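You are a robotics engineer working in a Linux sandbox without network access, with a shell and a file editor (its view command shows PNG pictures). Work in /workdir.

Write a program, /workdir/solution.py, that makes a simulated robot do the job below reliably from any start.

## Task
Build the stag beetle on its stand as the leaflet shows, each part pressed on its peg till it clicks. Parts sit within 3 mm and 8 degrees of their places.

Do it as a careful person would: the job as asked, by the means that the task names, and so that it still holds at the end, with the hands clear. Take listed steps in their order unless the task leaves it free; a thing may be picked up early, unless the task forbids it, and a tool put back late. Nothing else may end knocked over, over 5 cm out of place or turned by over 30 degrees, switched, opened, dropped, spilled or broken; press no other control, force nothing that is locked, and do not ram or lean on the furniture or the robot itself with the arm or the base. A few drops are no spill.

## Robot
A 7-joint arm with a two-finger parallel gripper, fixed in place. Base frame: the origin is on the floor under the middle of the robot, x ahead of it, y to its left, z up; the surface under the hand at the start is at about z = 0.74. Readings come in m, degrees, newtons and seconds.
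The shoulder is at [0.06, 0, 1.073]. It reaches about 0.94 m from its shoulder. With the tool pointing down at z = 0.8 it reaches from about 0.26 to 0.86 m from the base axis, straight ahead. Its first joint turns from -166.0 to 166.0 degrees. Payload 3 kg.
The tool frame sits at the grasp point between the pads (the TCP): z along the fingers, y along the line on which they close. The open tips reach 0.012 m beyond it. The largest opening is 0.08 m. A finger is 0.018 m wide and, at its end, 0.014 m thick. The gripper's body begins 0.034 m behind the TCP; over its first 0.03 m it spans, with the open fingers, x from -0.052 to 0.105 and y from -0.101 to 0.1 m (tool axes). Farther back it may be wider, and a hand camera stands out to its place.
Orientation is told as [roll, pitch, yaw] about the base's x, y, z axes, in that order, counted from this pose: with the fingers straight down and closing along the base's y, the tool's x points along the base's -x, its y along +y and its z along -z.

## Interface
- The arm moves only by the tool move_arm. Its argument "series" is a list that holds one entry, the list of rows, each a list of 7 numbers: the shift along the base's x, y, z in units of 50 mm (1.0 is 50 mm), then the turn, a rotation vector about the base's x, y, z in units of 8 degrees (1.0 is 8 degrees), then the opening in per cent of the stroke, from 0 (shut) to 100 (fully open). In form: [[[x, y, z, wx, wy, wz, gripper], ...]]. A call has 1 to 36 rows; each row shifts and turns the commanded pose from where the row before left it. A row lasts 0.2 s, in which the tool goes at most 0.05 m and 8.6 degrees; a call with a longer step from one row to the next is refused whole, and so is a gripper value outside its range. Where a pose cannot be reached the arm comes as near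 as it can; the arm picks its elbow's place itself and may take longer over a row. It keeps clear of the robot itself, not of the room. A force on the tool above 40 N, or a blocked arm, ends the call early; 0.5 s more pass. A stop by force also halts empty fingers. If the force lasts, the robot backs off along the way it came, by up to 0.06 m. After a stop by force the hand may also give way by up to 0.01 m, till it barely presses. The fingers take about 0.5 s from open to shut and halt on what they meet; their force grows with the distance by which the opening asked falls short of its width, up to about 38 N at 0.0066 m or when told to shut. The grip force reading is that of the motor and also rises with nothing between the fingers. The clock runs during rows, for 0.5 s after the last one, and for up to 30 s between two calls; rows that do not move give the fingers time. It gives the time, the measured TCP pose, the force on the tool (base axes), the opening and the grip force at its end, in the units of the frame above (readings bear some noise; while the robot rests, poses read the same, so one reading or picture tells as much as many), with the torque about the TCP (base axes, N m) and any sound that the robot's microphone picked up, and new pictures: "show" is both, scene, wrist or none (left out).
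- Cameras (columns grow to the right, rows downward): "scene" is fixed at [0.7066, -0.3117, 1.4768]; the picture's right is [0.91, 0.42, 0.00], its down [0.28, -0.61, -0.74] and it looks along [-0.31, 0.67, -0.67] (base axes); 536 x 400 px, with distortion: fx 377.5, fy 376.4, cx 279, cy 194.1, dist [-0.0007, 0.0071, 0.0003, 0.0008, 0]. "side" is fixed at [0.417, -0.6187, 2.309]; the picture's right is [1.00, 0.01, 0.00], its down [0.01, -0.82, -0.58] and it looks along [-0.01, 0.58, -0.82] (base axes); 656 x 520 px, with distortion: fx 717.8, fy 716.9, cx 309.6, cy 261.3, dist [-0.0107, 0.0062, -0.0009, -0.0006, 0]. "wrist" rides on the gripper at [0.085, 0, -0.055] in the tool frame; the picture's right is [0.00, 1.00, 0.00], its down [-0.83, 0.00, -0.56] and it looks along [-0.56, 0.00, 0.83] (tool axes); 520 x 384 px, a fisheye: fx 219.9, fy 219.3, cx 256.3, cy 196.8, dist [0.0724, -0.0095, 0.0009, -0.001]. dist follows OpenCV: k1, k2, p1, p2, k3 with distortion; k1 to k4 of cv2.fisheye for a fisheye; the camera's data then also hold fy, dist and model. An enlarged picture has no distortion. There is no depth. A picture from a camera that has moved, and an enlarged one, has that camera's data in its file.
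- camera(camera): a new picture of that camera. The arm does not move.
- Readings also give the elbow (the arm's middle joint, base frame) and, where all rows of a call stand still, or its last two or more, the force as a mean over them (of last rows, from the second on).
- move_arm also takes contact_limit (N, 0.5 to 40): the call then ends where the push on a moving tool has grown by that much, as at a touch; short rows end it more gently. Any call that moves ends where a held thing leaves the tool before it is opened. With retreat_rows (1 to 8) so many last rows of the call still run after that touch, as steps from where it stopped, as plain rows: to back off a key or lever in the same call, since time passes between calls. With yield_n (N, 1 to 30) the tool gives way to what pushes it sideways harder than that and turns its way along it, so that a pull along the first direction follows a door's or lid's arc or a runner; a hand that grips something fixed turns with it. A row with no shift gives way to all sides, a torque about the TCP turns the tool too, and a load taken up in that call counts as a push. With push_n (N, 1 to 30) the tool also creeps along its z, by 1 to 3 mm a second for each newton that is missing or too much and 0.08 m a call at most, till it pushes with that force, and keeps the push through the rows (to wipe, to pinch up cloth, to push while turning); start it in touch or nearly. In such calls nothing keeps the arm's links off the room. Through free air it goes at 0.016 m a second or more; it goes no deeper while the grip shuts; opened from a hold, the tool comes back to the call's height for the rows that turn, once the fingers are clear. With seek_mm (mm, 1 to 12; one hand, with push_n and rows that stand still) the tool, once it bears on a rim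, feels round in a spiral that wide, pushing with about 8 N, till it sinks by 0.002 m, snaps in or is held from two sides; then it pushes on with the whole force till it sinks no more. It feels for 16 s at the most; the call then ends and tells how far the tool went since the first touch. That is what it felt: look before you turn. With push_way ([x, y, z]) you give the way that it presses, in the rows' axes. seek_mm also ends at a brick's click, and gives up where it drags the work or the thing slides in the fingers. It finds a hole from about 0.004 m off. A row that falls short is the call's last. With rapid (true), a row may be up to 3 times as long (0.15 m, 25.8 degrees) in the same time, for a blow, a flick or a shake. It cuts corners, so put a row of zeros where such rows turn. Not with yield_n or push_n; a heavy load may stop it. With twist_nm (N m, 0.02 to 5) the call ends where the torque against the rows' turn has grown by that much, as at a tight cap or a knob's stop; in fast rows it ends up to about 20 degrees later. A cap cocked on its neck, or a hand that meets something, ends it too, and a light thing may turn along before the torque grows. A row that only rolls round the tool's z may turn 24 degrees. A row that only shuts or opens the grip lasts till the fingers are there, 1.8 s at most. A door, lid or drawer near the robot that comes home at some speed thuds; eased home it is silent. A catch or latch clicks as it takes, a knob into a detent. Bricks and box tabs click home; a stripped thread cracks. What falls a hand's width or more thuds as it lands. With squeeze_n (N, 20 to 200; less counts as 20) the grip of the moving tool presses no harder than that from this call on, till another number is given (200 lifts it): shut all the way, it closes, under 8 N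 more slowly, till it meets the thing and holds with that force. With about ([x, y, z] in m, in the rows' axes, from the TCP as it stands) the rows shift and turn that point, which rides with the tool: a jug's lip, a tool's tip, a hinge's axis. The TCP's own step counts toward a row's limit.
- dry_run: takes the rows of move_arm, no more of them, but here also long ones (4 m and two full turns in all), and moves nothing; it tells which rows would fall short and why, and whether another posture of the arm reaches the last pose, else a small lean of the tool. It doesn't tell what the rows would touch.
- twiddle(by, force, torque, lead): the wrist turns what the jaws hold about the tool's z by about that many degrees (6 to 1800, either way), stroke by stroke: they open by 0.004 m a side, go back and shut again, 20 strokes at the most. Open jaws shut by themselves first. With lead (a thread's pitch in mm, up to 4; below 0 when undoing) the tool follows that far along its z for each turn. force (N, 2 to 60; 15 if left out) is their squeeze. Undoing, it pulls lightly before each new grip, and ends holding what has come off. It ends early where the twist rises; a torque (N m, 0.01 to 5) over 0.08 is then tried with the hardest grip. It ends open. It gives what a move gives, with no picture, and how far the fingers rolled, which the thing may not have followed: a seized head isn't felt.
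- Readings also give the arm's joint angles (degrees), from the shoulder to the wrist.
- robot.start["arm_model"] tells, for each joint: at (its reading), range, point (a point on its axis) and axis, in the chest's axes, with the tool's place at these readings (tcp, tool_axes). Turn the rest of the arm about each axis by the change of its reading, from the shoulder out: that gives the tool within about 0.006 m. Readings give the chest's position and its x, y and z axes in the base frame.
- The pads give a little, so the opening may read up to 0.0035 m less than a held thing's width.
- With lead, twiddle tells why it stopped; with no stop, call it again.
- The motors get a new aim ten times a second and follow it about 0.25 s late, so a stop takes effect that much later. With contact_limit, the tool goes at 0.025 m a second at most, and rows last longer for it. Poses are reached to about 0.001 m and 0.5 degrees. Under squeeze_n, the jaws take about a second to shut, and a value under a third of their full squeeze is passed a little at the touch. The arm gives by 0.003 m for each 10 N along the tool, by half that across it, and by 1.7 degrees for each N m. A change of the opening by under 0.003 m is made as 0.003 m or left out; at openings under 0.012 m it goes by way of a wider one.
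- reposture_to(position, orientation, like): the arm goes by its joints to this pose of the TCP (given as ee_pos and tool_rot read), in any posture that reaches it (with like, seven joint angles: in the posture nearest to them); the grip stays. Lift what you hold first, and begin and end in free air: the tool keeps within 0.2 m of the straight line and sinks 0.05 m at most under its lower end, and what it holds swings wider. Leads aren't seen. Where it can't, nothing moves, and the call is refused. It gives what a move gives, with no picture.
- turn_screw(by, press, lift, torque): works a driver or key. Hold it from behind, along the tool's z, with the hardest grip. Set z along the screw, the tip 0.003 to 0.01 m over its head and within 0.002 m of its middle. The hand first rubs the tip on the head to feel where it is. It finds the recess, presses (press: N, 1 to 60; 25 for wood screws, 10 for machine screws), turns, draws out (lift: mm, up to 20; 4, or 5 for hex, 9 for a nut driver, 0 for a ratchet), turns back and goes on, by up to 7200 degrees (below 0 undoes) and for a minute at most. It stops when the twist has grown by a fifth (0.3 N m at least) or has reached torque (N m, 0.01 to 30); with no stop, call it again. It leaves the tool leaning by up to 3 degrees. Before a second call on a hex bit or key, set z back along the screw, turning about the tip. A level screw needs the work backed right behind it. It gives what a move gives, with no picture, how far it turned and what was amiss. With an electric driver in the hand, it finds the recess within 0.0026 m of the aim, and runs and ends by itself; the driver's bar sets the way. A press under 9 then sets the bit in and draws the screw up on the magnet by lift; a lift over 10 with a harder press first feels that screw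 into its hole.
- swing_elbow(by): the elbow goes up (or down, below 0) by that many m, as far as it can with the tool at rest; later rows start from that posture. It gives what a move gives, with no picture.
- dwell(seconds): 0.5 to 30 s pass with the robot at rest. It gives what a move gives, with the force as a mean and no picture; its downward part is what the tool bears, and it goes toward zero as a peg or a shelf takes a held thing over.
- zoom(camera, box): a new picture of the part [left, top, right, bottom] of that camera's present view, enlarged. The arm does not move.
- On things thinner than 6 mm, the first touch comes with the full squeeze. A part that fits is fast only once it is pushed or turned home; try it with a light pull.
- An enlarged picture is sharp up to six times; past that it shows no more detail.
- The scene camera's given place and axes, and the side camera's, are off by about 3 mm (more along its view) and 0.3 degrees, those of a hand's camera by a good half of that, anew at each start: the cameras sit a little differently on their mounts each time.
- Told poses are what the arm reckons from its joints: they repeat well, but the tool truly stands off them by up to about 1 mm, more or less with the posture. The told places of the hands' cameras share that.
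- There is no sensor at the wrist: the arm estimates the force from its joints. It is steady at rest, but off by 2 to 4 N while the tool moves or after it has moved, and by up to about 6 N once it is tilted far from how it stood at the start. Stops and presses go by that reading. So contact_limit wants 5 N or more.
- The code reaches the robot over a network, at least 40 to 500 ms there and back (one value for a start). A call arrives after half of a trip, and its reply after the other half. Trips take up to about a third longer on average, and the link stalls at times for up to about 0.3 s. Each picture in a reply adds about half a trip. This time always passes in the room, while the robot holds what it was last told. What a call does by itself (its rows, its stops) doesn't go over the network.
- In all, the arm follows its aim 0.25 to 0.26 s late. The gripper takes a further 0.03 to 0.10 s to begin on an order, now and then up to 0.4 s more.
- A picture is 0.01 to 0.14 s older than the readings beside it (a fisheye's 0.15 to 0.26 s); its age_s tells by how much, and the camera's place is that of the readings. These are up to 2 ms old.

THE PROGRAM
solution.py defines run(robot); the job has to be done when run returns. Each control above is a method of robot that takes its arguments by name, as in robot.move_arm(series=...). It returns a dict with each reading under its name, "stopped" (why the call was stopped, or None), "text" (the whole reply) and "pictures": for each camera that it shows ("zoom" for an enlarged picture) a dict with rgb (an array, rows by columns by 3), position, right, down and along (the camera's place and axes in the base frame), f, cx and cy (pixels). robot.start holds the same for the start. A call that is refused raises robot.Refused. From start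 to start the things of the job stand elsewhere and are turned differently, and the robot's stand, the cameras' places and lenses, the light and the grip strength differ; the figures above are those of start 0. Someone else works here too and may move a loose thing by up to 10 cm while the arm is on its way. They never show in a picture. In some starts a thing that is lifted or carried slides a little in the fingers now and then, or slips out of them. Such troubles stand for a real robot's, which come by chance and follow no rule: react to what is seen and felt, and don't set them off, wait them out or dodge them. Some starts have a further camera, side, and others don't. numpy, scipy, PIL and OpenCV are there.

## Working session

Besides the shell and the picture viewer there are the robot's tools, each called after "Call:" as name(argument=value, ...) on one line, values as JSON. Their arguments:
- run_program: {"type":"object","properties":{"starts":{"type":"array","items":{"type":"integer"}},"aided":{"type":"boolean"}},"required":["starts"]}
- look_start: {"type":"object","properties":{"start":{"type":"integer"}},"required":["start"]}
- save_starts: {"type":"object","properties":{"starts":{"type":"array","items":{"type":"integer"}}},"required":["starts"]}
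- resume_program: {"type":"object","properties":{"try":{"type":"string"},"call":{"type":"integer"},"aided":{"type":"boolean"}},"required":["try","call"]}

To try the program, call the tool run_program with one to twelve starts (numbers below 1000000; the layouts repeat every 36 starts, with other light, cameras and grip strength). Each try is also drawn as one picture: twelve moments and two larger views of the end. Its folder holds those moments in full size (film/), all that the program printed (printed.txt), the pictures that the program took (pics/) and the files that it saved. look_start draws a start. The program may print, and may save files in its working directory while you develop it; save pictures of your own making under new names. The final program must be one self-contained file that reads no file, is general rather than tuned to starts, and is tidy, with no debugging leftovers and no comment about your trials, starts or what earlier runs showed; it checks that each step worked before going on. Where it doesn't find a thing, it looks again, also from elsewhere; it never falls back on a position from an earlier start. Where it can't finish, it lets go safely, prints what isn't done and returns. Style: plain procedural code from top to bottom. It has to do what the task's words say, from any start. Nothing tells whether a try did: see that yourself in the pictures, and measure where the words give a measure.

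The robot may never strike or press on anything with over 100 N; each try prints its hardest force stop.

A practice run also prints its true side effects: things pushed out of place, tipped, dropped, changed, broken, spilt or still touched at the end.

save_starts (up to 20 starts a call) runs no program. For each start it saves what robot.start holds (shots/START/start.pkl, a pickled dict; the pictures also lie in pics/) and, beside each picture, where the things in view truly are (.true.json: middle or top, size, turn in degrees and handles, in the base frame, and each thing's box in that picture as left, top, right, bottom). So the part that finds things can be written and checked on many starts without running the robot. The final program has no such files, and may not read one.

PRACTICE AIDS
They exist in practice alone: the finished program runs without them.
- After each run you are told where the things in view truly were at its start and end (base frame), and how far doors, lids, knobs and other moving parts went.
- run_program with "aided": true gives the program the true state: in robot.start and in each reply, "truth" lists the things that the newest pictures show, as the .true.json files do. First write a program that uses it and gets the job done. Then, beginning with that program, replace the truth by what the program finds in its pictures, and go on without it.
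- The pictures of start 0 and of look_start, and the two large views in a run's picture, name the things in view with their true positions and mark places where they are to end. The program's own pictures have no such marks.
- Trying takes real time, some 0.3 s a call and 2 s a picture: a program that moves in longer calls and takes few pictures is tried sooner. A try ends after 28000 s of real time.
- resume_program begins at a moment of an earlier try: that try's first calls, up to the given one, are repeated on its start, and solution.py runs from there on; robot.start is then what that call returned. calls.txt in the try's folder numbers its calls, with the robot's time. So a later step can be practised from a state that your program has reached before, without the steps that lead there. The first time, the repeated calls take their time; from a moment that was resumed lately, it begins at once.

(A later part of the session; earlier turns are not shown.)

```bash
cd /workdir && cat src/e_find.py src/f_survey.py
```

```text
# ---------------------------------------------------------------- recognising parts

# The darkness of the words STAG BEETLE, in cells 1 mm wide and 2 mm high.
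LETTERING = ["26353447351482115433411265461472332732332562447100273230",
             "26762149113568149113311176472482401934100560038000193400",
             "34363148225117526435611175373472242832411561047224273240"]


def tones(rgb, white):
    r, g, b = np.moveaxis(np.log(rgb / white + 0.08), -1, 0)
    return np.stack([r - g, g - b, (r + g + b) / 3], -1)


def expose(view, cast):
    """Notes the colour that the mat has in this picture, going by the mat and the wood in it."""
    rgb = cv2.resize(view["rgb"], None, fx=0.2, fy=0.2, interpolation=cv2.INTER_AREA).reshape(-1, 3)
    view["white"] = cast * np.percentile(rgb.mean(1), 80)
    for _ in range(2):
        t = tones(rgb, view["white"])
        level = np.r_[t[(abs(t[:, :2]) < 0.045).all(1), 2] - 0.08,
                      t[(abs(t[:, :2] - PAINTS["wood"][:2]) < 0.07).all(1), 2] + 0.28]
        if len(level) > 100:
            view["white"] = view["white"] * np.exp(np.percentile(level, 60))


def likeness(t, colour):
    hue_a, hue_b, light, tolerance = PAINTS[colour]
    hue = ((t[..., 0] - hue_a) ** 2 + (t[..., 1] - hue_b) ** 2) / tolerance ** 2
    alike = np.exp(-0.5 * hue - 0.5 * (np.maximum(abs(t[..., 2] - light) - 0.2, 0) / 0.25) ** 2)
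    glare = 0.8 * (t[..., 2] > 0.17) if colour == "label" else 0
    return np.maximum(alike, glare)


def middle_of(name):
    return (SURFACES[name].max(0) + SURFACES[name].min(0)) / 2


def radius_of(name):
    return np.linalg.norm(SURFACES[name] - middle_of(name), axis=1).max()


def painted_points(view, name, T, others=()):
    """For each colour of the shape, pixels well inside its visible patches."""
    pixels = project(view, apply(T, SURFACES[name]))
    low, high = pixels.min(0).clip(0, 2000), pixels.max(0).clip(1, 2000)
    step = max(np.sqrt(np.prod(high - low)) / 90, 0.5)
    grid = plane_grid(np.arange(low[0], high[0] + step, step), np.arange(low[1], high[1] + step, step))[..., :2]
    depth, colours = first_hit(view, grid.reshape(-1, 2), [(name, T)])
    colours[first_hit(view, grid.reshape(-1, 2), others)[0] < depth] = ""
    patches = {}
    for colour in sorted(set(colours) & set(PAINTS)):
        patch = (colours.reshape(grid.shape[:2]) == colour) & in_picture(view, grid)
        inside = grid[cv2.erode(patch.astype(np.uint8), np.ones((3, 3)), borderValue=0) > 0]
        if len(inside) > 3:
            patches[colour] = inside
    return patches


def edge_share(view, name, T, others=()):
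    """The share of the outline that lies on edges, and the length of outline in view, in mm."""
    scale = view["f"] / np.linalg.norm(apply(T, middle_of(name)) - view["pose"][:3, 3])
    slack = max(0.55 * scale, 1.0)
    points, _, edges, weight = nearest_edges(view, name, T, others, np.ceil(2 * slack))
    miss = np.linalg.norm(project(view, apply(T, points)) - edges, axis=1)
    return np.exp(-0.5 * (miss[weight > 0] / slack) ** 2).sum() / max(len(miss), 1), 3 * len(miss) / scale


def agreement(view, name, T, others=()):
    """How well the picture shows the shape at this pose, from 0 to 1."""
    paint = [likeness(tones(sample(view["rgb"], pixels[None, ::len(pixels) // 500 + 1]), view["white"]), colour).mean()
             for colour, pixels in painted_points(view, name, T, others).items()]
    if not paint:
        return 0.0
    return edge_share(view, name, T, others)[0] * np.sqrt(np.mean(np.minimum(np.array(paint) / 0.6, 1)))


def settle(views, name, T, others=(), reach=7.0):
    """Fits the place and the turn of a shape that lies flat, from a pose up to the reach off."""
    middle = pose(*middle_of(name))

    def moved(x):
        return T @ middle @ pose(x[0], x[1], 0, x[2]) @ inverse(middle)

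    spread = (reach, reach, reach * 40 / radius_of(name))
    return moved(align(lambda x: [(v, name, moved(x), [*others, *v["fingers"]]) for v in views],
                       spread, (4, 3, 2), spread))


def template(name):
    """The top view as marks: (channel, weight, x, y), where a channel is a colour or an edge's direction."""
    middle = middle_of(name)
    view = {"pose": pose(*middle + (0, 0, 1000)) @ DOWN, "f": 2000.0, "cx": 300, "cy": 300,
            "rgb": np.zeros((600, 600, 3))}
    points, normals, _ = outline(view, name, np.eye(4))
    picked = np.linspace(0, len(points) - 1, 44).astype(int)
    marks = [(np.degrees(np.arctan2(ny, -nx)), 0.5 / 44, *(p - middle)[:2])
             for p, (nx, ny) in zip(points[picked], normals[picked])]
    patches = painted_points(view, name, np.eye(4))
    for colour, pixels in patches.items():
        n = int(np.clip(np.sqrt(len(pixels)) / 2, 6, 18))
        picked = np.random.default_rng(0).choice(len(pixels), n)
        marks += [(colour, 0.5 / len(patches) / n, (300 - u) / 2, (v - 300) / 2) for u, v in pixels[picked]]
    return marks


def channels(view, points):
    """Maps of each colour's likeness and each edge direction, at every second point of a 1 mm grid."""
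    rgb, seen = top_view(view, points)
    seen &= ~np.isfinite(first_hit(view, project(view, points[::4, ::4]).reshape(-1, 2), view["fingers"])[0]).reshape(
        points[::4, ::4].shape[:2]).repeat(4, 0).repeat(4, 1)[:len(seen), :seen.shape[1]]
    t = tones(cv2.GaussianBlur(rgb, (0, 0), 0.7), view["white"]).astype(np.float32)
    maps = {colour: cv2.dilate(likeness(t, colour) * seen, np.ones((3, 3))) for colour in PAINTS}
    gx, gy = (cv2.Sobel(t * np.float32([1.5, 1.5, 1]), -1, *d) / 8 for d in ((1, 0), (0, 1)))
    xx, yy, xy = (gx * gx).sum(-1), (gy * gy).sum(-1), (gx * gy).sum(-1)
    strength, direction = np.clip(np.sqrt(xx + yy) / 0.08 - 0.2, 0, 1) * seen, np.arctan2(2 * xy, xx - yy)
    for k in range(12):
        fits = np.exp(6 * (np.cos(direction - np.radians(30 * k)) - 1))
        maps[k] = cv2.dilate((strength * fits).astype(np.float32), np.ones((4, 4)))
    return {key: np.pad((image[::2, ::2] * 255).astype(np.uint16), 90) for key, image in maps.items()}


def candidates(view, mat, templates):
    """For each name, the few (score, pose) at which its top view fits the picture best."""
    height, width = view["rgb"].shape[:2]
    way, eye = rays(view, np.array([(0, 0), (width, 0), (0, height), (width, height)])), view["pose"][:3, 3]
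    ground = apply(inverse(mat), eye + way * ((mat[2, 3] - eye[2]) / np.minimum(way[:, 2], -0.3))[:, None])[:, :2]
    low, high = np.maximum(ground.min(0), (-680, -230)), np.minimum(ground.max(0), (680, 280))
    found, maps = {name: [] for name in templates}, {}
    if (high - low < 20).any():
        return found
    for name, marks in templates.items():
        level = {"stand": 37, "name plate": 12}.get(name, 18 if name in MIDDLE_PARTS else 7)
        grid = plane_grid(np.arange(low[0], high[0]), np.arange(low[1], high[1]), level)
        if level not in maps:
            maps[level] = channels(view, apply(mat, grid))
        grid = grid[::2, ::2]
        rows, columns = grid.shape[:2]
        peaks = []
        for yaw in range(0, 360, 5 if radius_of(name) > 45 else 8):
            total = np.zeros((rows, columns), np.uint16)
            spots = 90 + np.round(apply(pose(yaw=yaw), [(*m[2:], 0) for m in marks]) / 2).astype(int)
            for (key, weight, _, _), (u, v, _) in zip(marks, spots):
                key = key if key in PAINTS else round((key + yaw) / 15) % 12
                total += maps[level][key][v:v + rows, u:u + columns] * round(weight * 220)
            for _ in range(2):
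                _, score, _, (u, v) = cv2.minMaxLoc(total)
                peaks.append((score / 255 / 220, *grid[v, u, :2], yaw))
                cv2.circle(total, (u, v), 10, 0, -1)
        kept = []
        for peak in sorted(peaks, reverse=True):
            if len(kept) < 4 and all(np.hypot(*np.subtract(peak, k)[1:3]) > 15 or abs(wrap(peak[3] - k[3])) > 25
                                     for k in kept):
                kept.append(peak)
        found[name] = [(score, mat @ pose(x, y, 0, yaw) @ pose(*-middle_of(name)[:2])) for score, x, y, yaw in kept]
    return found


def lettering_match(view, T):
    """How well the name plate's words read the right way up at this pose, from -1 to 1."""
    label = top_view(view, apply(T, plane_grid(np.arange(-30, 30, 0.25), np.arange(5, -5, -0.25), 15)))[0]
    words = np.array([[int(c) for c in row] for row in LETTERING], np.float32).repeat(8, 0).repeat(4, 1)
    return cv2.matchTemplate(cv2.GaussianBlur(-label.sum(-1), (0, 0), 1.5), words, cv2.TM_CCOEFF_NORMED).max()


def overlap(name, T, other, U):
    """Whether two things would lie in the same place."""
    if np.linalg.norm(apply(T, middle_of(name)) - apply(U, middle_of(other))) > radius_of(name) + radius_of(other):
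        return False
    a, b = ({*map(tuple, apply(V, SURFACES[n])[:, :2] // 3)} for n, V in ((name, T), (other, U)))
    return len(a & b) > 0.4 * min(len(a), len(b))


def recognise(views, mat, names, known):
    """The poses of those named things that the pictures show, apart from where the known things lie."""
    rough, templates = {name: [] for name in names}, {name: template(name) for name in names}
    for view in views:
        for name, found in candidates(view, mat, templates).items():
            rough[name] += [(score, T, view) for score, T in found]
    rated = []
    for name in names:
        free = [c for c in rough[name] if not any(overlap(name, c[1], *thing) for thing in known.items())]
        for _, T, view in sorted(free, key=lambda c: -c[0])[:8]:
            T = settle([view], name, T)
            if name == "name plate":
                T = max(T, T @ pose(yaw=180), key=lambda U: lettering_match(view, U))
            rated.append((agreement(view, name, T, view["fingers"]), name, T))
    poses = {}
    for score, name, T in sorted(rated, key=lambda r: -r[0]):
        if score > 0.45 and name not in poses and not any(overlap(name, T, *thing) for thing in poses.items()):
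            poses[name] = T
    return poses


# ---------------------------------------------------------------- getting to know the table

WALL = 268.0


def leaflet(xs, foot):
    """Points on a tent-shaped leaflet whose front foot runs through the (xs, foot) of the mat's frame."""
    heights = np.arange(0, 301, 8)
    front = [(x, y + 0.145 * z, z) for x, y in zip(xs[::2], foot[::2]) for z in heights]
    ends = [(xs[k], y, z) for k in (0, -1) for z in heights for y in np.arange(foot[k] + 0.145 * z, WALL, 8)]
    return np.array(front + ends)


def begin(robot):
    """The job's state, with a cautious guess of the room that holds until the room is measured."""
    job = {"robot": robot, "poses": {}, "fitted": [], "held": None, "correction": np.eye(4), "cast": np.ones(3),
           "opening": 80.0, "wall": WALL - 18, "mat": find_mat(robot.start["pictures"]), "failed": [], "lost": set(),
           "pulled": 0.0, "clicked": False, "on peg": None, "misses": 0, "levels": [], "stand levels": []}
    shape_stand([])
    note(job, robot.start)
    job["aim"] = job["tool"]
    job["lens"] = view_of(robot.start["pictures"]["wrist"])
    job["mount"] = inverse(job["tool"]) @ job["lens"]["pose"]
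    xs = np.arange(-800, 801, 8)
    beside = plane_grid(np.r_[-700:-470:20, 480:701:20], np.arange(-160, 200, 20), 200).reshape(-1, 3)
    job["room"] = apply(job["mat"], np.vstack([leaflet(xs, 0 * xs + 155), beside]))
    return job


def overview(job):
    """Pictures from high above all along the table, and of each end from two more places."""
    mat, views, ends = job["mat"], [], []
    side = np.sign(apply(inverse(mat), job["tool"][:3, 3])[0]) or 1
    for x in side * np.array([510, 350, 180, 0, -180, -350, -510]):
        view = look_at(job, apply(mat, (x, 35, 0)), 235, 400, yaw_of(mat) + 180)
        views += [view] if view else []
        if view and abs(x) > 500:
            ends.append([view])
            for shift in ((0, -75, 0), (-np.sign(x) * 65, 35, 0)):
                if travel(job, pose(*mat[:3, :3] @ shift) @ job["aim"]):
                    ends[-1].append(photograph(job, disc(apply(mat, (1.05 * x, -10, 30)), 175)))
    return views, ends


def colour_cast(views, mat):
    """The mat's hue under this light."""
    grid = apply(mat, plane_grid(np.arange(-410, 411, 5), np.arange(-140, 141, 5)))
    colours = np.vstack([rgb[seen & (rgb.max(-1) < 250)] for rgb, seen in (top_view(view, grid) for view in views)])
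    return np.median(colours / (colours.mean(1, keepdims=True) + 1e-6), axis=0)


def calibrate(job):
    """Finds how the camera really sits on the hand, and the table's height, from pictures of the bare stand."""
    stand = job["poses"]["stand"]
    views = [look_at(job, apply(stand, (0, 30, DECK)), 55, 190, yaw_of(stand) + turn, slant)
             for turn, slant in ((160, 32), (90, 0), (90, 38), (20, 32))]
    views = [view for view in views if view]
    if len(views) < 3:
        return False
    stand = settle(views, "stand", stand, reach=8)

    def setup(x):
        return [({**view, "pose": view["pose"] @ twist(x[:3], x[3:6])}, "stand", stand @ pose(*x[6:]), view["fingers"])
                for view in views]

    x = align(setup, (2, 2, 3, 0.2, 0.2, 0.2, 4, 4, 1, 2), (24, 18, 14, 10, 7, 5, 3, 2, 2))
    if min(edge_share(*item)[0] for item in setup(x)) < 0.5:
        return False
    job["correction"] = job["correction"] @ twist(x[:3], x[3:6])
    job["poses"]["stand"] = stand @ pose(*x[6:])
    job["mat"][2, 3] = job["poses"]["stand"][2, 3]
    return True


def back_strip(views, mat, xs, ys):
    """Where some picture shows bare wood behind the mat, and where all of them show paper."""
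    grid = apply(mat, plane_grid(xs, ys))
    wood = np.zeros(grid.shape[:2], bool)
    paper = ~wood
    for view in views:
        rgb, seen = top_view(view, grid)
        t = tones(rgb, view["white"])
        warm = (t[..., 0] > 0.14) & (t[..., 1] > 0.15)
        wood |= seen & warm
        paper &= ~seen | (~warm & (t[..., 2] > -0.8))
    return wood, paper


def find_wall(job, views):
    """Squares the mat's frame up with the line along which the wood ends."""
    xs, ys = np.r_[-530:-250:4, 250:530:4], np.arange(220, 300)
    wood = cv2.erode(back_strip(views, job["mat"], xs, ys)[0].astype(np.uint8), np.ones((9, 1)), anchor=(0, 8))
    edge = (wood * ys[:, None]).max(0)
    found = abs(edge - WALL) < 25
    if min(found[xs < 0].sum(), found[xs > 0].sum()) > 15:
        slope, middle = theilslopes(edge[found], xs[found], method="joint")[:2]
        job["mat"] = job["mat"] @ pose(0, middle - WALL, 0, np.degrees(slope))
        job["wall"] = WALL - 2


def find_leaflets(views, mat):
    """Points on the leaflets that stand behind the mat."""
    xs, ys = np.arange(-720, 721, 4), np.arange(163, WALL)
    paper = back_strip(views, mat, xs, ys)[1]
    paper[-1] = True
    foot = ndimage.median_filter(ys[paper.argmax(0)], 3)
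    standing = ndimage.binary_closing(foot < WALL - 25, np.ones(9))
    runs = ndimage.label(ndimage.binary_opening(standing, np.ones(22)) | (abs(xs) < 170) | (abs(xs) > 640))[0]
    points = []
    for run, in ndimage.find_objects(runs):
        x, y = xs[run], foot[run]
        slope = np.clip(theilslopes(y, x)[0], -0.07, 0.07) if x[0] < 0 < x[-1] else 0
        x_wider = np.arange(x[0] - 4, x[-1] + 5, 4)
        points.append(leaflet(x_wider, min(np.percentile(y - slope * x, 25), 200) - 3 + slope * x_wider))
    return apply(mat, np.vstack(points))


def edge_points(view, others, table):
    """The places of the picture's edges, found by matching it with the others height by height."""
    pixels = plane_grid(*(np.arange(0, n, 2) for n in view["rgb"].shape[1::-1]))[..., :2]
    way, eye = rays(view, pixels.reshape(-1, 2)).reshape(*pixels.shape[:2], 3), view["pose"][:3, 3]
    corners, heights = ([0, 0, -1, -1], [0, -1, 0, -1]), np.arange(-8, 190, 2.0)

    def detail(image):
        return image - cv2.blur(image, (5, 5))

    def product(a, b):
        return cv2.blur((a * b).sum(-1), (5, 5))

    own = detail(sample(view["soft"], pixels))
    scores = np.zeros((len(heights), *pixels.shape[:2]), np.float32)
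    for score, z in zip(scores, heights):
        plane = eye + way[corners] * ((table + z - eye[2]) / way[corners][:, 2:])
        for other in others:
            warp = cv2.getPerspectiveTransform(np.float32(project(other, plane)), np.float32(pixels[corners] / 2))
            theirs = detail(cv2.warpPerspective(other["soft"], warp, pixels.shape[1::-1]))
            score += 2 * product(own, theirs) / (product(own, own) + product(theirs, theirs) + 0.05) / len(others)
    best, z = scores.max(0), heights[scores.argmax(0)]
    rival = np.where(abs(heights[:, None, None] - z) > 12, scores, -1).max(0)
    sure = (best > 0.6) & (best > rival + 0.08) & ((own * own).sum(-1) > 0.7 * product(own, own)) & (z > 6)
    return eye + way[sure] * ((table + z[sure] - eye[2]) / way[sure][:, 2])[:, None]


def find_neighbours(job, views):
    """Points on the things that stand beside the mat, filled in down to the table."""
    mat, parts = job["mat"], KDTree(things_as_points(job)[:, :2])
    clouds = [edge_points(view, [v for v in views if v is not view], mat[2, 3]) for view in views]
    points = np.vstack(clouds)
    seen_by = sum(KDTree(cloud).query(points)[0] < 5 for cloud in clouds)
    x, y, _ = apply(inverse(mat), points).T
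    points = points[(seen_by > 1) & (abs(x) > 440) & (abs(y) < 170) & (parts.query(points[:, :2])[0] > 7)]
    tops = np.unique((points / 3).round() * 3, axis=0)
    columns = np.vstack([(tops / (3, 3, 9) - (0, 0, drop)).round() * (3, 3, 9) for drop in range(1, 21)])
    return np.vstack([tops, np.unique(columns[columns[:, 2] > mat[2, 3]], axis=0)])


def survey(job):
    """Finds the stand, the parts and what surrounds them. Tells whether the stand is there."""
    views, ends = overview(job)
    if not views:
        return False
    everything = views + [view for end in ends for view in end[1:]]
    job["cast"] = colour_cast(views, job["mat"])
    for view in everything:
        expose(view, job["cast"])
    job["poses"] = recognise(views, job["mat"], ["stand"], {})
    told = inverse(job["correction"])
    if not job["poses"] or not calibrate(job):
        return False
    for view in everything:
        view["pose"] = view["pose"] @ told @ job["correction"]
    find_wall(job, views)
    job["poses"].update(recognise(views, job["mat"], ORDER, job["poses"]))
    job["room"] = np.vstack([find_leaflets(views, job["mat"])]
                            + [find_neighbours(job, end) for end in ends if len(end) > 1])
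    return True
```

```bash
cd /workdir && cat src/g_plan.py
```

```text
# ---------------------------------------------------------------- choosing grips and places

# In a part's frame: the pads' middle (x, y), the fingertips' height, the pads' heading and the width between them.
FITTING_GRIPS = {
    "hind leg": [(18.5, -10.9, 1.2, -30.5, 12)], "middle leg": [(21, -1.2, 1.2, -3.8, 12)],
    "front leg": [(19.5, 5.3, 1.2, 15.5, 12)], "jaw": [(9.8, 19.4, 1.2, 58, 12)],
    "feeler": [(0.3, 0, 7, 0, 14)], "wing": [(20, 2.2, 3, 5.2, 6.5)], "wing case": [(-0.5, 0, 2.5, 0, 14)],
    "thorax": [(0, -3, 12.5, 90, 55.4), (0, 12, 19.5, 90, 38.6)], "abdomen": [(0, 3, 5, 90, 47.5)],
    "head": [(0, 9, 13.8, 0, 35)], "neck shield": [(0, -3, 14, 90, 61)], "name plate": [(0, 0, 3, 90, 63.6)]}
# Grips that only serve to lay a part somewhere else.
SPARE_GRIPS = {
    "hind leg": [(-3.5, 0, 1.2, 0, 14), (42, -44, 1.2, -79, 7)],
    "middle leg": [(-1, 0, 1.2, 0, 14), (54, -18.5, 1.2, -53, 7)],
    "front leg": [(-2, 0, 1.2, 0, 14), (45, 28.5, 1.2, 65, 7)],
    "jaw": [(0, -2.5, 1.2, 90, 14), (11, 44, 1.2, 90, 23)],
    "feeler": [(17.3, 6.9, 1.2, 21.8, 4.6), (26.8, 29, 1.2, 82, 10)],
    "wing": [(-3, 0, 2.8, 0, 14), (52, 3.7, 2.8, -4, 6)],
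    "wing case": [(58, 8, 2, 8, 39.5), (58, 8, 2, 28, 43), (58, 8, 2, -12, 43), (80, 10, 2, 6, 36)],
    "thorax": [(0, 0, 8, 0, 47.5), (0, 0, 8, 90, 55.4)],
    "abdomen": [(0, -4.5, 4, 0, 60), (0, 0, 4, 60, 53), (0, 0, 4, 120, 53), (0, -3, 4, 30, 60), (0, -3, 4, 150, 60)],
    "head": [(0, 9, 8, 0, 35), (0, 9, 8, 20, 47), (0, 9, 8, -20, 47), (0, 6, 8, 90, 77.2)],
    "neck shield": [(0, -3, 8, 0, 31), (0, -3, 8, 20, 37), (0, -3, 8, -20, 37), (0, -3, 8, 90, 61)],
    "name plate": [(0, 0, 2, 0, 17.7)]}
STAND_GRIPS = {"stand": [(0, -95, 19.2, 90, 16)]}
# Spots on a part's top on which the shut fingertips can press; the first lies over the socket.
TOUCHES = {
    "hind leg": [(-1, 0, 11), (21.6, -12.7, 12.2), (44, -54, 8)],
    "middle leg": [(-1, 0, 11), (23.7, -1.4, 12), (58, -24, 8)],
    "front leg": [(-1, 0, 11), (20.4, 5.5, 12.7), (48, 35, 8.3)],
    "jaw": [(0, -1, 11), (15, 30, 11.8)], "feeler": [(0, 0, 11), (26.3, 29, 6.4)],
    "wing": [(-1, 0, 11), (70, -18, 1.8), (96, -21, 1.8), (48, -21, 1.8)], "wing case": [(-1, 0, 11), (58, 8, 16)],
    "thorax": [(0, 13, 38.7)], "abdomen": [(0, -3, 22)], "head": [(0, 4, 24)], "neck shield": [(0, -3, 27)],
    "name plate": [(0, 0, 15.2), (-22, 0, 15.2), (22, 0, 15.2)]}
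# The parts that are held beside their sockets or too loosely to be pressed: the height at which they're let go.
LET_GO = {"hind leg": 1.0, "middle leg": 1.0, "front leg": 1.0, "jaw": 1.0, "wing": 1.0, "feeler": 4.3}


def kind_of(name):
    return name.replace("left ", "").replace("right ", "")


def grips_of(name, table):
    """The tool's poses in the part's frame for the table's grips, either way round and leaning."""
    grips, left = [], name.startswith("left")
    hub_hidden = table is FITTING_GRIPS and name not in MIDDLE_PARTS
    for rank, (x, y, tips, heading, width) in enumerate(table[kind_of(name)]):
        x, heading = (-x, 180 - heading) if left else (x, heading)
        opening = np.clip(width + 9, 13, 80)
        for flip in (0, 180):
            for lean in range(-16, 41, 8):
                tip = pose(x, y, tips + 9 * abs(np.sin(np.radians(lean))), heading + flip) @ pose(x=-0.15 * lean)
                T = tip @ hand_pose(0, 0, 0, 0, lean) @ pose(z=-12)
                own = apply(inverse(T), SURFACES[name][::1 + 3 * (name == "stand")])
                if min(box_gap(own, box) for box in HAND + finger_boxes(width + 2, opening)) > 0:
                    grips.append({"pose": T, "width": width, "opening": opening, "key": (name, x, y, heading + flip),
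                                  "cost": 3 * rank + 0.5 * abs(lean) + (flip / 12 if hub_hidden else 0)})
    return grips


def touches_of(name, spots):
    """Like grips, the tool's poses at which the shut fingertips or their lower edge lie on the spots."""
    touches, sign = [], -1 if name.startswith("left") else 1
    for x, y, z in spots:
        for heading in range(0, 360, 15):
            for lean in (-20, -10, 0, 12, 26, 40):
                T = hand_pose(sign * x, y, z, heading, lean) @ pose(9 * np.sign(lean), 0, -12)
                own = apply(inverse(T), SURFACES[name])
                over = -min(box_gap(own, box) for box in [(-9, 9, -14, 14, -34, 12)] + finger_boxes(0, 0)[1:3])
                if over < 0.8:
                    touches.append({"pose": T, "width": 0, "opening": 0, "key": (name, x, y, heading // 90),
                                    "cost": abs(lean) + 8 * max(over, 0)})
    return touches


def strain(job, T, narrowest, widest, points):
    """How tight it is for the arm to come straight down to a pose: 0 with room to spare, infinite with none."""
    _, span, last_joint = posture(T)
    spare = min((709 - span) / 3, (160 - abs(last_joint + 45)) / 1.5)
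    fingers = finger_boxes(narrowest, widest)
    beside = points[points[:, 2] > apply(T, box_corners(fingers))[:, 2].min() + (1.0 if widest == 0 else -0.7)]
    for dz in (0, 15, 35, 55):
        U = raised(T, dz)
        if not reachable(U):
            return np.inf
        spare = min(spare, 2 * boxes_gap(job, U, fingers, beside) - 1.5)
        spare = min(spare, hand_gap(job, U, points) - 4) if spare > 0 else spare
        if spare <= 0:
            return np.inf
    return 3 * max(0, 8 - spare)


def placing_grips(job, name, stand, points):
    """The grips with which the part can be set on its peg, with the cost of doing so, the cheapest first."""
    seat = raised(stand @ SEATS[name], LET_GO.get(kind_of(name), 0) + 1.5)
    points = near(points, seat[:3, 3], 380)
    grips = [{**g, "cost": g["cost"] + strain(job, seat @ g["pose"], g["width"], g["width"] + 4, points)}
             for g in grips_of(name, FITTING_GRIPS)]
    return sorted((g for g in grips if np.isfinite(g["cost"])), key=lambda g: g["cost"])


def best_grip(job, name, T, grips, points, ends=()):
    """The cheapest of the grips for which there is room with the thing at this pose and the end poses, or None."""
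    points = near(points, T[:3, 3], 450)
    best, least = None, np.inf
    for grip in sorted(grips, key=lambda g: g["cost"]):
        cost = grip["cost"] + job["failed"].count(grip["key"]) * 25
        for U in (T, *ends):
            if cost < least:
                cost += strain(job, U @ grip["pose"], grip["width"], grip["opening"], points)
        if cost < least:
            best, least = grip, cost
    return best


def lifting_grip(job, name, T, grips, points):
    """The best grip, unless something hangs over the part."""
    body = apply(T, SURFACES[name][::5])
    above = near(points[points[:, 2] > T[2, 3] + 28], body.mean(0), 90)
    if len(above) and KDTree(above[:, :2]).query(body[:, :2])[0].min() < 2:
        return None
    return best_grip(job, name, T, grips, points)


def all_grips(name):
    return grips_of(name, SPARE_GRIPS) + grips_of(name, FITTING_GRIPS)


def beetle_points(job, name):
    """Points on the parts that go on the stand before this one."""
    return np.vstack([np.zeros((0, 3))] + [apply(job["poses"]["stand"] @ SEATS[part], SURFACES[part][::3])
                                           for part in ORDER[:ORDER.index(name)]])


def free_spot(job, name, T, grip, next_grips):
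    """A pose on the mat to which the grip can take the part from T, and where one of the next grips works."""
    mat, middle, points = job["mat"], middle_of(name) * (1, 1, 0), obstacles(job, [name])
    later = np.vstack([points, beetle_points(job, name)])
    taken = apply(inverse(mat), later)
    ground = np.zeros((500, 1100), np.uint8)
    ground[95:405, 125:975] = 1
    ground[(taken[:, 1] + 250).astype(int).clip(0, 499), (taken[:, 0] + 550).astype(int).clip(0, 1099)] = 0
    room = cv2.distanceTransform(ground, cv2.DIST_L2, 3)
    places = plane_grid(np.arange(-400, 401, 20), np.arange(-130, 131, 20)).reshape(-1, 3)
    far = np.linalg.norm(apply(mat, places) - SHOULDER, axis=1)
    way = np.linalg.norm(apply(mat, places) - apply(T, middle), axis=1)
    spots = []
    for turn in range(-180, 180, 20):
        U = pose(yaw=yaw_of(T) - yaw_of(mat) + turn) @ pose(*-middle)
        x, y, _ = np.moveaxis((places[:, None] + apply(U, SURFACES[name][::12]) + (550, 250, 0)).astype(int), -1, 0)
        gap = room[y, x].min(1)
        cost = way / 15 + abs(turn) / 15 + np.maximum(30 - gap, 0) + np.maximum(far - 720, 0) / 4
        spots += [(c, mat @ pose(*place) @ U) for c, place in zip(cost[gap > 8], places[gap > 8])]
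    spots = [U for _, U in sorted(spots, key=lambda spot: spot[0]) if reachable(U @ grip["pose"])
             and any(reachable(U @ g["pose"]) for g in next_grips[:4])]
    for U in spots[:60] + spots[60::12]:
        if strain(job, U @ grip["pose"], grip["width"], grip["opening"], points) < 15 and any(
                strain(job, U @ g["pose"], g["width"], g["opening"], later) < 15 for g in next_grips[:4]):
            return U
    return None


def free_drag(job, name, T, next_grips):
    """A touch and a pose to which it can drag the part, where one of the next grips works; or None."""
    mat, points = job["mat"], near(obstacles(job, [name]), T[:3, 3], 520)
    later, body = np.vstack([points, beetle_points(job, name)]), apply(T, SURFACES[name][::4])
    touches = [t for t in touches_of(name, TOUCHES[kind_of(name)])
               if np.isfinite(strain(job, T @ t["pose"], 0, 0, points))]
    low = KDTree(np.vstack([points[points[:, 2] < body[:, 2].max() + 3, :2], (0, 0)]))
    needed = min(5, low.query(body[:, :2])[0].min() - 0.5)
    ways = [mat[:3, :3] @ pose(yaw=angle)[:3, 1] for angle in (180, 150, 210, 120, 240, 90, 270, 60, 300, 30, 330, 0)]
    rim = np.maximum(abs(apply(inverse(mat), body)[:, :2]).max(0), (428, 158))
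    for length in range(10, 201, 10) if touches else ():
        ways = [way for way in ways if low.query((body + length * way)[:, :2])[0].min() > needed
                and (abs(apply(inverse(mat), body + length * way)[:, :2]) <= rim).all()]
        for way in ways:
            path = [pose(*way * length * share) @ T for share in (1, 0.66, 0.33)]
            grip = lifting_grip(job, name, path[0], next_grips, later)
            if grip and strain(job, path[0] @ grip["pose"], grip["width"], grip["opening"], later) < 9:
                touch = best_grip(job, name, T, touches, points, path)
                if touch:
                    return touch, path[0]
    return None
```

```bash
cd /workdir && cat src/h_build.py
```

```text
# ---------------------------------------------------------------- looking closely

def around(job, name, T):
    """The other things near enough to hide a thing or to show behind it."""
    middle = apply(T, middle_of(name))
    return [(other, U) for other, U in job["poses"].items() if other != name and other not in job["lost"]
            and np.linalg.norm(apply(U, middle_of(other)) - middle) < radius_of(name) + radius_of(other) + 30]


def refit(views, name, T, others, pivot, spread, search=None):
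    """Fits a pose by shifts along and turns about the pivot's axes, each about its spread."""
    scale = views[-1]["f"] / np.linalg.norm((pivot - views[-1]["pose"])[:3, 3])

    def moved(x):
        return pivot @ twist(x[:3], x[3:]) @ inverse(pivot) @ T

    return moved(align(lambda x: [(v, name, moved(x), [*others, *v["fingers"]]) for v in views], spread,
                       [max(2, round(mm * scale)) for mm in (1.4, 1.0, 0.7, 0.5, 0.5)], search))


def shows(view, name, T, others):
    """Whether a close picture shows the thing at this pose. Gloss may hide its colours."""
    scene = [*others, *view["fingers"]]
    return edge_share(view, name, T, scene)[0] > 0.52 or agreement(view, name, T, scene) > 0.38


def look_over(job, point):
    """Brings the poses of the things around a point up to date, and looks there for those that are missing."""
    view = look_at(job, np.r_[point[:2], job["mat"][2, 3]], 160, 290)
    if not view:
        return
    for name, T in list(job["poses"].items()):
        if in_picture(view, project(view, apply(T, SURFACES[name][::20]))).mean() > 0.9:
            others = around(job, name, T)
            T = settle([view], name, T, others, 5)
            if agreement(view, name, T, others + view["fingers"]) > 0.45:
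                job["poses"][name] = T
                job["lost"].discard(name)
            else:
                job["lost"].add(name)
    known = {name: T for name, T in job["poses"].items() if name not in job["lost"]}
    missing = [name for name in ["stand"] + ORDER if name not in [*known, *job["fitted"], job["held"]]]
    found = recognise([view], job["mat"], missing, known)
    job["poses"].update(found)
    job["lost"] -= set(found)


def find(job, name):
    """Makes sure that the thing's pose is known, searching from where it was last seen outwards."""
    last = apply(job["poses"][name], middle_of(name)) if name in job["poses"] else job["tool"][:3, 3]
    places = apply(job["mat"], plane_grid(np.arange(-425, 426, 170), (-80, 80)).reshape(-1, 3))
    for point in [last] * (name in job["poses"]) + sorted(places, key=lambda p: np.linalg.norm(p - last)):
        if name in job["poses"] and name not in job["lost"]:
            break
        look_over(job, point)
    return name in job["poses"] and name not in job["lost"]


# ---------------------------------------------------------------- handling things on the table

def close_in(job, name, grip):
    """Comes down to just above a grip or a touch, and measures the thing's pose on the way."""
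    views, points = [], obstacles(job, [name])
    for height, search in ((55, (7, 7, 0, 0, 0, 7)), (16, None)):
        T = job["poses"][name]
        target = T @ grip["pose"]
        if not (move(job, [raised(target, height)], rest=2, contact_limit=8) if views
                else travel(job, raised(target, height), grip["opening"], rest=4)):
            return False
        views.append(photograph(job, near(apply(T, SURFACES[name]), target[:3, 3], 70)))
        others, middle = around(job, name, T), pose(*middle_of(name))
        level = job["mat"][2, 3]
        if not search:
            job["levels"].append(refit(views, name, T, others, T @ middle, (3, 3, 1, 0.02, 0.02, 3))[2, 3])
            job["mat"][2, 3] = np.median(job["levels"] + [level])
            level = job["mat"][2, 3] + np.clip(0.6 * (job["levels"][-1] - job["mat"][2, 3]), -0.5, 0.5)
        T = pose(*T[:2, 3], level, yaw_of(T))
        T = refit(views[-1:], name, T, others, T @ middle, (3, 3, 0.01, 0.01, 0.01, 3), search)
        if not shows(views[-1], name, T, others):
            job["lost"].add(name)
            return False
        job["poses"][name] = T
        if not has_room(job, T @ grip["pose"], grip["width"], grip["opening"], points):
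            return False
    return True


def rise(job, height=50, opening=None):
    """Opens the fingers as told, and goes straight up."""
    if opening is not None:
        move(job, [], opening, rest=1)
    return move(job, [raised(job["aim"], height)])


def back_off(job, name, grip):
    """Leaves a thing after a grip or a touch went wrong, and looks over its surroundings."""
    rise(job, opening=max(grip["opening"], job["width"]))
    if name not in job["lost"]:
        job["failed"].append(grip["key"])
    look_over(job, apply(job["poses"][name], middle_of(name)))


def take_hold(job, name, grip):
    """Shuts the fingers on a thing. Tells whether they hold it."""
    if close_in(job, name, grip):
        target = job["poses"][name] @ grip["pose"]
        aim = led(job, target)
        move(job, [raised(aim, 13), aim], step=4, rest=1, contact_limit=8)
        if job["tool"][2, 3] - target[2, 3] < 2.2:
            move(job, [], 0, rest=1)
            if abs(job["width"] + 1 - grip["width"]) < 2.5 + 0.12 * grip["width"]:
                return True
    back_off(job, name, grip)
    return False


def still_held(job):
    """Tells whether the fingers still hold the part; if not, notes that it has to be sought below them."""
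    if job["held"] and job["width"] < 1.5:
        T = job["tool"] @ job["in hand"]
        job["poses"][job["held"]] = pose(*T[:2, 3], job["mat"][2, 3], yaw_of(T))
        job["lost"].add(job["held"])
        job["held"] = None
    return job["held"] is not None


def pick_up(job, name, grip):
    if not take_hold(job, name, grip):
        return False
    job["held"], job["grip"], job["source"] = name, grip, job["poses"].pop(name)
    job["in hand"] = inverse(job["tool"]) @ job["source"]
    rise(job, 30)
    return still_held(job)


def lay_down(job, spot):
    """Lays the held part on the mat at this pose."""
    name, grip = job["held"], job["grip"]
    target = spot @ grip["pose"]
    lowest = apply(target @ job["in hand"], SURFACES[name])[:, 2].min() - spot[2, 3]
    if travel(job, raised(target, 25 - min(lowest, 0))):
        move(job, [raised(target, 6)], contact_limit=6)
        move(job, [led(job, raised(target, 0.5))], step=2, rest=1, contact_limit=6)
        if still_held(job):
            job["poses"][name], job["held"] = spot, None
            rise(job, opening=grip["opening"])
    still_held(job)


def drag(job, name, touch, goal):
    """Draws a part along the mat under the shut fingertips."""
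    shift = pose(*(goal - job["poses"][name])[:3, 3])
    if close_in(job, name, touch):
        target = job["poses"][name] @ touch["pose"]
        aim = led(job, target)
        move(job, [raised(aim, 13), raised(aim, 1)], step=4, contact_limit=8)
        if job["tool"][2, 3] - target[2, 3] < 4:
            move(job, [raised(aim, -2.5)], step=2, rest=1)
            move(job, [shift @ job["aim"]], step=5, rest=2, contact_limit=18)
            job["poses"][name] = pose(*(job["tool"] - target)[:2, 3]) @ job["poses"][name]
            rise(job)
            return
    back_off(job, name, touch)


def relocate(job, name, next_grips):
    """Takes a part to where one of the next grips will work. Tells whether there was a way to try."""
    T, points = job["poses"][name], obstacles(job, [name])
    grip = lifting_grip(job, name, T, all_grips(name), points)
    flat = kind_of(name) in ("wing", "wing case")
    plan = free_drag(job, name, T, next_grips) if flat or not grip else None
    spot = free_spot(job, name, T, grip, next_grips) if grip and not plan else None
    if spot is not None:
        if pick_up(job, name, grip):
            lay_down(job, spot)
        return True
    plan = plan or free_drag(job, name, T, next_grips if grip else all_grips(name))
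    if plan:
        drag(job, name, *plan)
    return bool(plan)


def slide_stand(job, distance):
    """Pulls the stand away from the wall by the name plate's peg, or pushes it back, if the way is free."""
    stand, points = job["poses"]["stand"], obstacles(job, ["stand"])
    path = [pose(*-d * job["mat"][:3, 1]) @ stand for d in np.linspace(0, distance, 7)[1:]]
    tree = KDTree(near(points, stand[:3, 3], 300))
    body = np.vstack([SURFACES["stand"], SURFACES["bare stand"]])[::3]
    if any(tree.query(apply(T, body), distance_upper_bound=4)[0].min() < 4 for T in path):
        return
    grip = best_grip(job, "stand", stand, grips_of("stand", STAND_GRIPS), points, path[1::2])
    if grip and take_hold(job, "stand", grip):
        before = job["tool"]
        move(job, [path[-1] @ inverse(stand) @ job["aim"]], step=4, rest=2, contact_limit=18)
        job["poses"]["stand"] = pose(*(job["tool"] - before)[:2, 3]) @ job["poses"]["stand"]
        job["pulled"] += (before - job["tool"])[:3, 3] @ job["mat"][:3, 1]
        rise(job, opening=grip["opening"])


def make_room(job):
    """Keeps the stand far enough from the leaflet for the hand, and in the end within 40 mm of where it was."""
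    waiting = [name for name in ORDER[4:10] + ["head"] if name not in job["fitted"]]
    if not waiting and job["pulled"] > 42 and "name plate" not in job["fitted"]:
        slide_stand(job, 36 - job["pulled"])
    for distance in range(0, 71 - int(job["pulled"]), 10):
        stand = pose(*-distance * job["mat"][:3, 1]) @ job["poses"]["stand"]
        if all(any(g["cost"] < (20 if distance else 26) for g in placing_grips(job, name, stand, job["room"]))
               for name in waiting):
            if distance:
                slide_stand(job, distance)
            break


def clear_way(job, name):
    """Moves one of the parts that this part would shut in from its place. Tells whether it tried to."""
    stand = job["poses"]["stand"]
    placed = apply(stand @ SEATS[name], SURFACES[name])
    tree, reach = KDTree(placed[:, :2]), ORDER.index(name) + 1
    for other in [part for part in ORDER[reach:] if part in job["poses"] and part not in job["lost"]]:
        T = job["poses"][other]
        if tree.query(apply(T, SURFACES[other][::10])[:, :2])[0].min() < 110:
            now = obstacles(job, [name, other] + ORDER[reach:ORDER.index(other)])
            later, grips = np.vstack([now, placed]), all_grips(other)
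            if not lifting_grip(job, other, T, grips, later) and lifting_grip(job, other, T, grips, now):
                if relocate(job, other, placing_grips(job, other, stand, job["room"]) or grips):
                    return True
    return False


# ---------------------------------------------------------------- fitting parts

# Where to feel for a peg after each miss, ahead of and beside the place that the pictures give.
FEELING = [(0, 0), (0, 0), (1.5, 0), (-1.5, 0), (0, 0), (0, 1.5), (0, -1.5)]


def sight(job, name, radius, pitch=0.0):
    """A picture from which it is measured how the part lies in the hand and where the stand is, or None."""
    stand, held = job["poses"]["stand"], job["tool"] @ job["in hand"]
    seat, pads = stand @ SEATS[name], job["tool"] @ pose(z=6)
    view = photograph(job, np.vstack([disc(apply(held, (0, 0, 8)), radius), disc(seat[:3, 3], radius)]))
    scene = [("stand", stand), *view["fingers"]]
    fits = [refit([view], name, held, scene[:1], pads, (1, 1, 0.02, 0.1, 0.1 + pitch / 3, 2), (2, 1.5, 0, 0, pitch, 2))]
    if edge_share(view, name, fits[0], scene)[0] < 0.6:
        fits.append(refit([view], name, held, scene[:1], pads, (4, 1, 2, 1, 10, 2), (7, 1, 4, 0, 20, 2)))
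    shares = [edge_share(view, name, T, scene)[0] for T in fits]
    held = fits[-1] if shares[-1] > shares[0] + 0.12 else fits[0]
    job["in hand"] = inverse(job["tool"]) @ held
    view["fingers"].append((name, held))
    stand = refit([view], "stand", stand, [], seat, (2, 2, 0.01, 0.01, 0.01, 1),
                  np.multiply((6, 6, 0, 0, 0, 3), 1 if radius > 50 else 0.3).tolist())
    if edge_share(view, "stand", stand, view["fingers"])[0] < 0.35:
        job["lost"].add("stand")
        return None
    job["poses"]["stand"] = pose(*stand[:2, 3], job["poses"]["stand"][2, 3], yaw_of(stand))
    return view if max(shares) > 0.35 else None


def level_stand(job, name, views):
    """Measures the stand's height from two pictures, and goes by the middle one of all such measurements."""
    stand = job["poses"]["stand"]
    seat = stand @ SEATS[name]
    job["stand levels"].append(refit(views, "stand", stand, [], seat, (2, 2, 1, 0.01, 0.01, 1))[2, 3])
    stand = pose(*stand[:2, 3], np.median(job["stand levels"]), yaw_of(stand))
    job["poses"]["stand"] = refit(views, "stand", stand, [], seat, (2, 2, 0.01, 0.01, 0.01, 1))


def off_seat(job, name):
    """The held part's pose as seen from its seat."""
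    return inverse(job["poses"]["stand"] @ SEATS[name]) @ job["tool"] @ job["in hand"]


def seated_tool(job, name):
    return job["poses"]["stand"] @ SEATS[name] @ inverse(job["in hand"])


def wiggle_down(job, target, clear, top, bottom):
    """Lines the part up at a clear height and goes down in small circles, so that the peg's top finds the hole."""
    for height in (clear + 1, clear, clear - 0.3):
        move(job, [led(job, raised(target, height))], step=2, rest=2, contact_limit=6)
        if height == clear and np.hypot(*(job["tool"] - target)[:2, 3]) < 0.5:
            break
    aim = led(job, target)
    circles = [pose(1.1 * np.cos(1.25 * k), 1.1 * np.sin(1.25 * k), z) @ aim
               for k, z in enumerate(np.linspace(top + 0.5, top - 4, 24))]
    move(job, [raised(aim, top + 1), *circles, raised(aim, bottom)], step=1.5, rest=3, contact_limit=12)


def press(job, seated):
    """Pushes straight down beyond a tool pose, harder each time and giving way sideways, till there is a click."""
    unloaded, aim = job["force"] * (1, 1, 0), led(job, seated)
    for depth in np.arange(2, 22, 2.5):
        if not move(job, [raised(aim, -depth)], step=1.5, rest=3, contact_limit=30):
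            break
        push = job["force"] - unloaded
        if job["clicked"] or push[2] > 31:
            break
        aim = pose(*0.15 * push[:2]) @ aim
    move(job, [raised(job["tool"], -0.5)], rest=1)


def lower_onto_peg(job, name):
    """Carries the held part to its peg and lowers it, pressing if the grip allows. Tells whether it's on the peg."""
    top = 6.5 if name == "name plate" else 8 if name in MIDDLE_PARTS else 9
    clear, let_go = 12.7 if name in BODY_PEGS else top + 1.5, LET_GO.get(kind_of(name))
    for attempt in range(4):
        target = seated_tool(job, name)
        if not (move(job, [raised(job["aim"], 14), raised(target, 45)], rest=4) if attempt
                else travel(job, raised(target, 45), rest=4)):
            return False
        above = sight(job, name, 55, 10 if attempt else 0)
        target = seated_tool(job, name)
        if (not above or tilt_of(job["in hand"] @ job["grip"]["pose"]) > 14
                or not has_room(job, raised(target, 6), job["width"], job["width"], obstacles(job))
                or not move(job, [raised(target, clear + 2.5)], rest=2, contact_limit=8)):
            return False
        close = sight(job, name, 36)
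        if not close:
            return False
        level_stand(job, name, [above, close])
        aside = pose(yaw=yaw_of(target @ DOWN))[:3, :2] @ FEELING[job["misses"] % len(FEELING)]
        wiggle_down(job, pose(*aside) @ seated_tool(job, name), clear, top, max(top - 5.5, let_go or 0))
        if not still_held(job):
            return False
        seen = sight(job, name, 45, 12 if let_go else 0)
        off = off_seat(job, name)
        if seen and np.hypot(*off[:2, 3]) < 3 and off[2, 3] < top + 0.5 and tilt_of(off) < 6:
            if not let_go:
                press(job, raised(job["tool"], -off[2, 3]))
            if job["clicked"] or off_seat(job, name)[2, 3] < top - 3.2:
                return True
        job["misses"] += 1
    return False


def set_in_place(job, name):
    """Puts the held part on its peg and lets go of it."""
    job["clicked"] = False
    if lower_onto_peg(job, name) or job["clicked"]:
        lower = LET_GO.get(kind_of(name), np.inf) - off_seat(job, name)[2, 3]
        if lower < 0:
            move(job, [raised(job["aim"], lower)], step=1, rest=1, contact_limit=6)
        width, points = job["grip"]["width"], obstacles(job)
        play = next((d for d in (9, 7) if has_room(job, job["tool"], width, width + d + 1, points)), 4)
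        job["held"], job["on peg"] = None, name
        job["poses"][name] = job["poses"]["stand"] @ SEATS[name]
        rise(job, 32, width + play)


def seen_on_peg(job, name):
    """Tells whether a picture from where the hand is shows the part on its peg."""
    stand = job["poses"]["stand"]
    seat = stand @ SEATS[name]
    view = photograph(job, disc(apply(seat, (0, 0, 8)), 50))
    stand = refit([view], "stand", stand, [(name, seat)], seat, (2, 2, 0.01, 0.01, 0.01, 1), (4, 4, 0, 0, 0, 2))
    if edge_share(view, "stand", stand, [(name, seat), *view["fingers"]])[0] > 0.4:
        job["poses"]["stand"] = pose(*stand[:2, 3], job["poses"]["stand"][2, 3], yaw_of(stand))
    seat, tilt = job["poses"]["stand"] @ SEATS[name], 0.1 if job["clicked"] else 5
    scene = [("stand", job["poses"]["stand"])]
    T = refit([view], name, seat, scene, seat, (1, 1, 0.2 * tilt, tilt, tilt, 1), (1, 1, 0.3 * tilt, tilt, tilt, 1))
    job["poses"][name] = seat
    return shows(view, name, T, scene)


def press_with_fingertips(job, name):
    """Presses a part that sits loosely on its peg home."""
    seat, yaw = job["poses"][name], yaw_of(job["aim"] @ DOWN)
    touches = [{**t, "cost": t["cost"] + abs(wrap(yaw_of(seat @ t["pose"] @ DOWN) - yaw)) / 15}
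               for t in touches_of(name, TOUCHES[kind_of(name)][:1])]
    touch = best_grip(job, name, seat, touches, obstacles(job, [name]))
    if touch:
        target = seat @ touch["pose"]
        job["failed"].append(touch["key"])
        if travel(job, raised(target, 24), 0, rest=1):
            move(job, [raised(target, 9)], rest=2, contact_limit=8)
            press(job, target)
            rise(job, 32)


def fasten(job, name):
    """Counts the part on its peg as fitted if it has clicked, and else presses it or finds that it isn't there."""
    there = seen_on_peg(job, name)
    if not there:
        move(job, [], 0, rest=1)
    if not there and job["width"] > 1.5:
        job["held"], job["on peg"] = name, None
        del job["poses"][name]
    elif not job["clicked"] and (there or job["misses"] % 2 == 0):
        press_with_fingertips(job, name)
        job["misses"] += not job["clicked"]
    elif not job["clicked"]:
        job["on peg"] = None
        job["lost"].add(name)
    if job["clicked"] and job["on peg"]:
        job["on peg"] = None
        del job["poses"][name]
        job["fitted"].append(name)
        shape_stand(job["fitted"])


def put_back(job):
    """Lays a part that couldn't be fitted back on the mat."""
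    if still_held(job):
        rise(job, 25)
        lay_down(job, job["source"])


def work_on(job, name):
    """Takes the next step towards fitting a part. Tells whether there was one."""
    if job["on peg"]:
        fasten(job, name)
        put_back(job)
        return job["held"] is None
    if not (find(job, "stand") and find(job, name)):
        return False
    make_room(job)
    if job["lost"] & {"stand", name} or clear_way(job, name):
        return True
    points = obstacles(job, [name])
    grips = placing_grips(job, name, job["poses"]["stand"], points)
    grip = lifting_grip(job, name, job["poses"][name], grips, points)
    if not grip:
        return bool(grips) and relocate(job, name, grips)
    if pick_up(job, name, grip):
        set_in_place(job, name)
    put_back(job)
    return job["held"] is None


def withdraw(job):
    """Takes the open hand up and away from the beetle."""
    put_back(job)
    x, y, _ = apply(job["mat"], (0, -170, 0))
    above = hand_pose(x, y, TABLE + 260, np.degrees(np.arctan2(y, x)) + 45)
    if job["held"] is None:
        rise(job, 40)
        travel(job, above, 80)


def run(robot):
    job = begin(robot)
    try:
        if survey(job) or survey(job):
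            for name in ORDER:
                job["misses"] = 0
                for _ in range(16):
                    if name in job["fitted"] or not work_on(job, name):
                        break
                if name not in job["fitted"]:
                    break
        withdraw(job)
    except robot.Refused as refusal:
        print("The robot refused a call:", refusal)
    left = [name for name in ORDER if name not in job["fitted"]]
    print("Not fitted: " + ", ".join(left) if left else "The beetle is built.")
```

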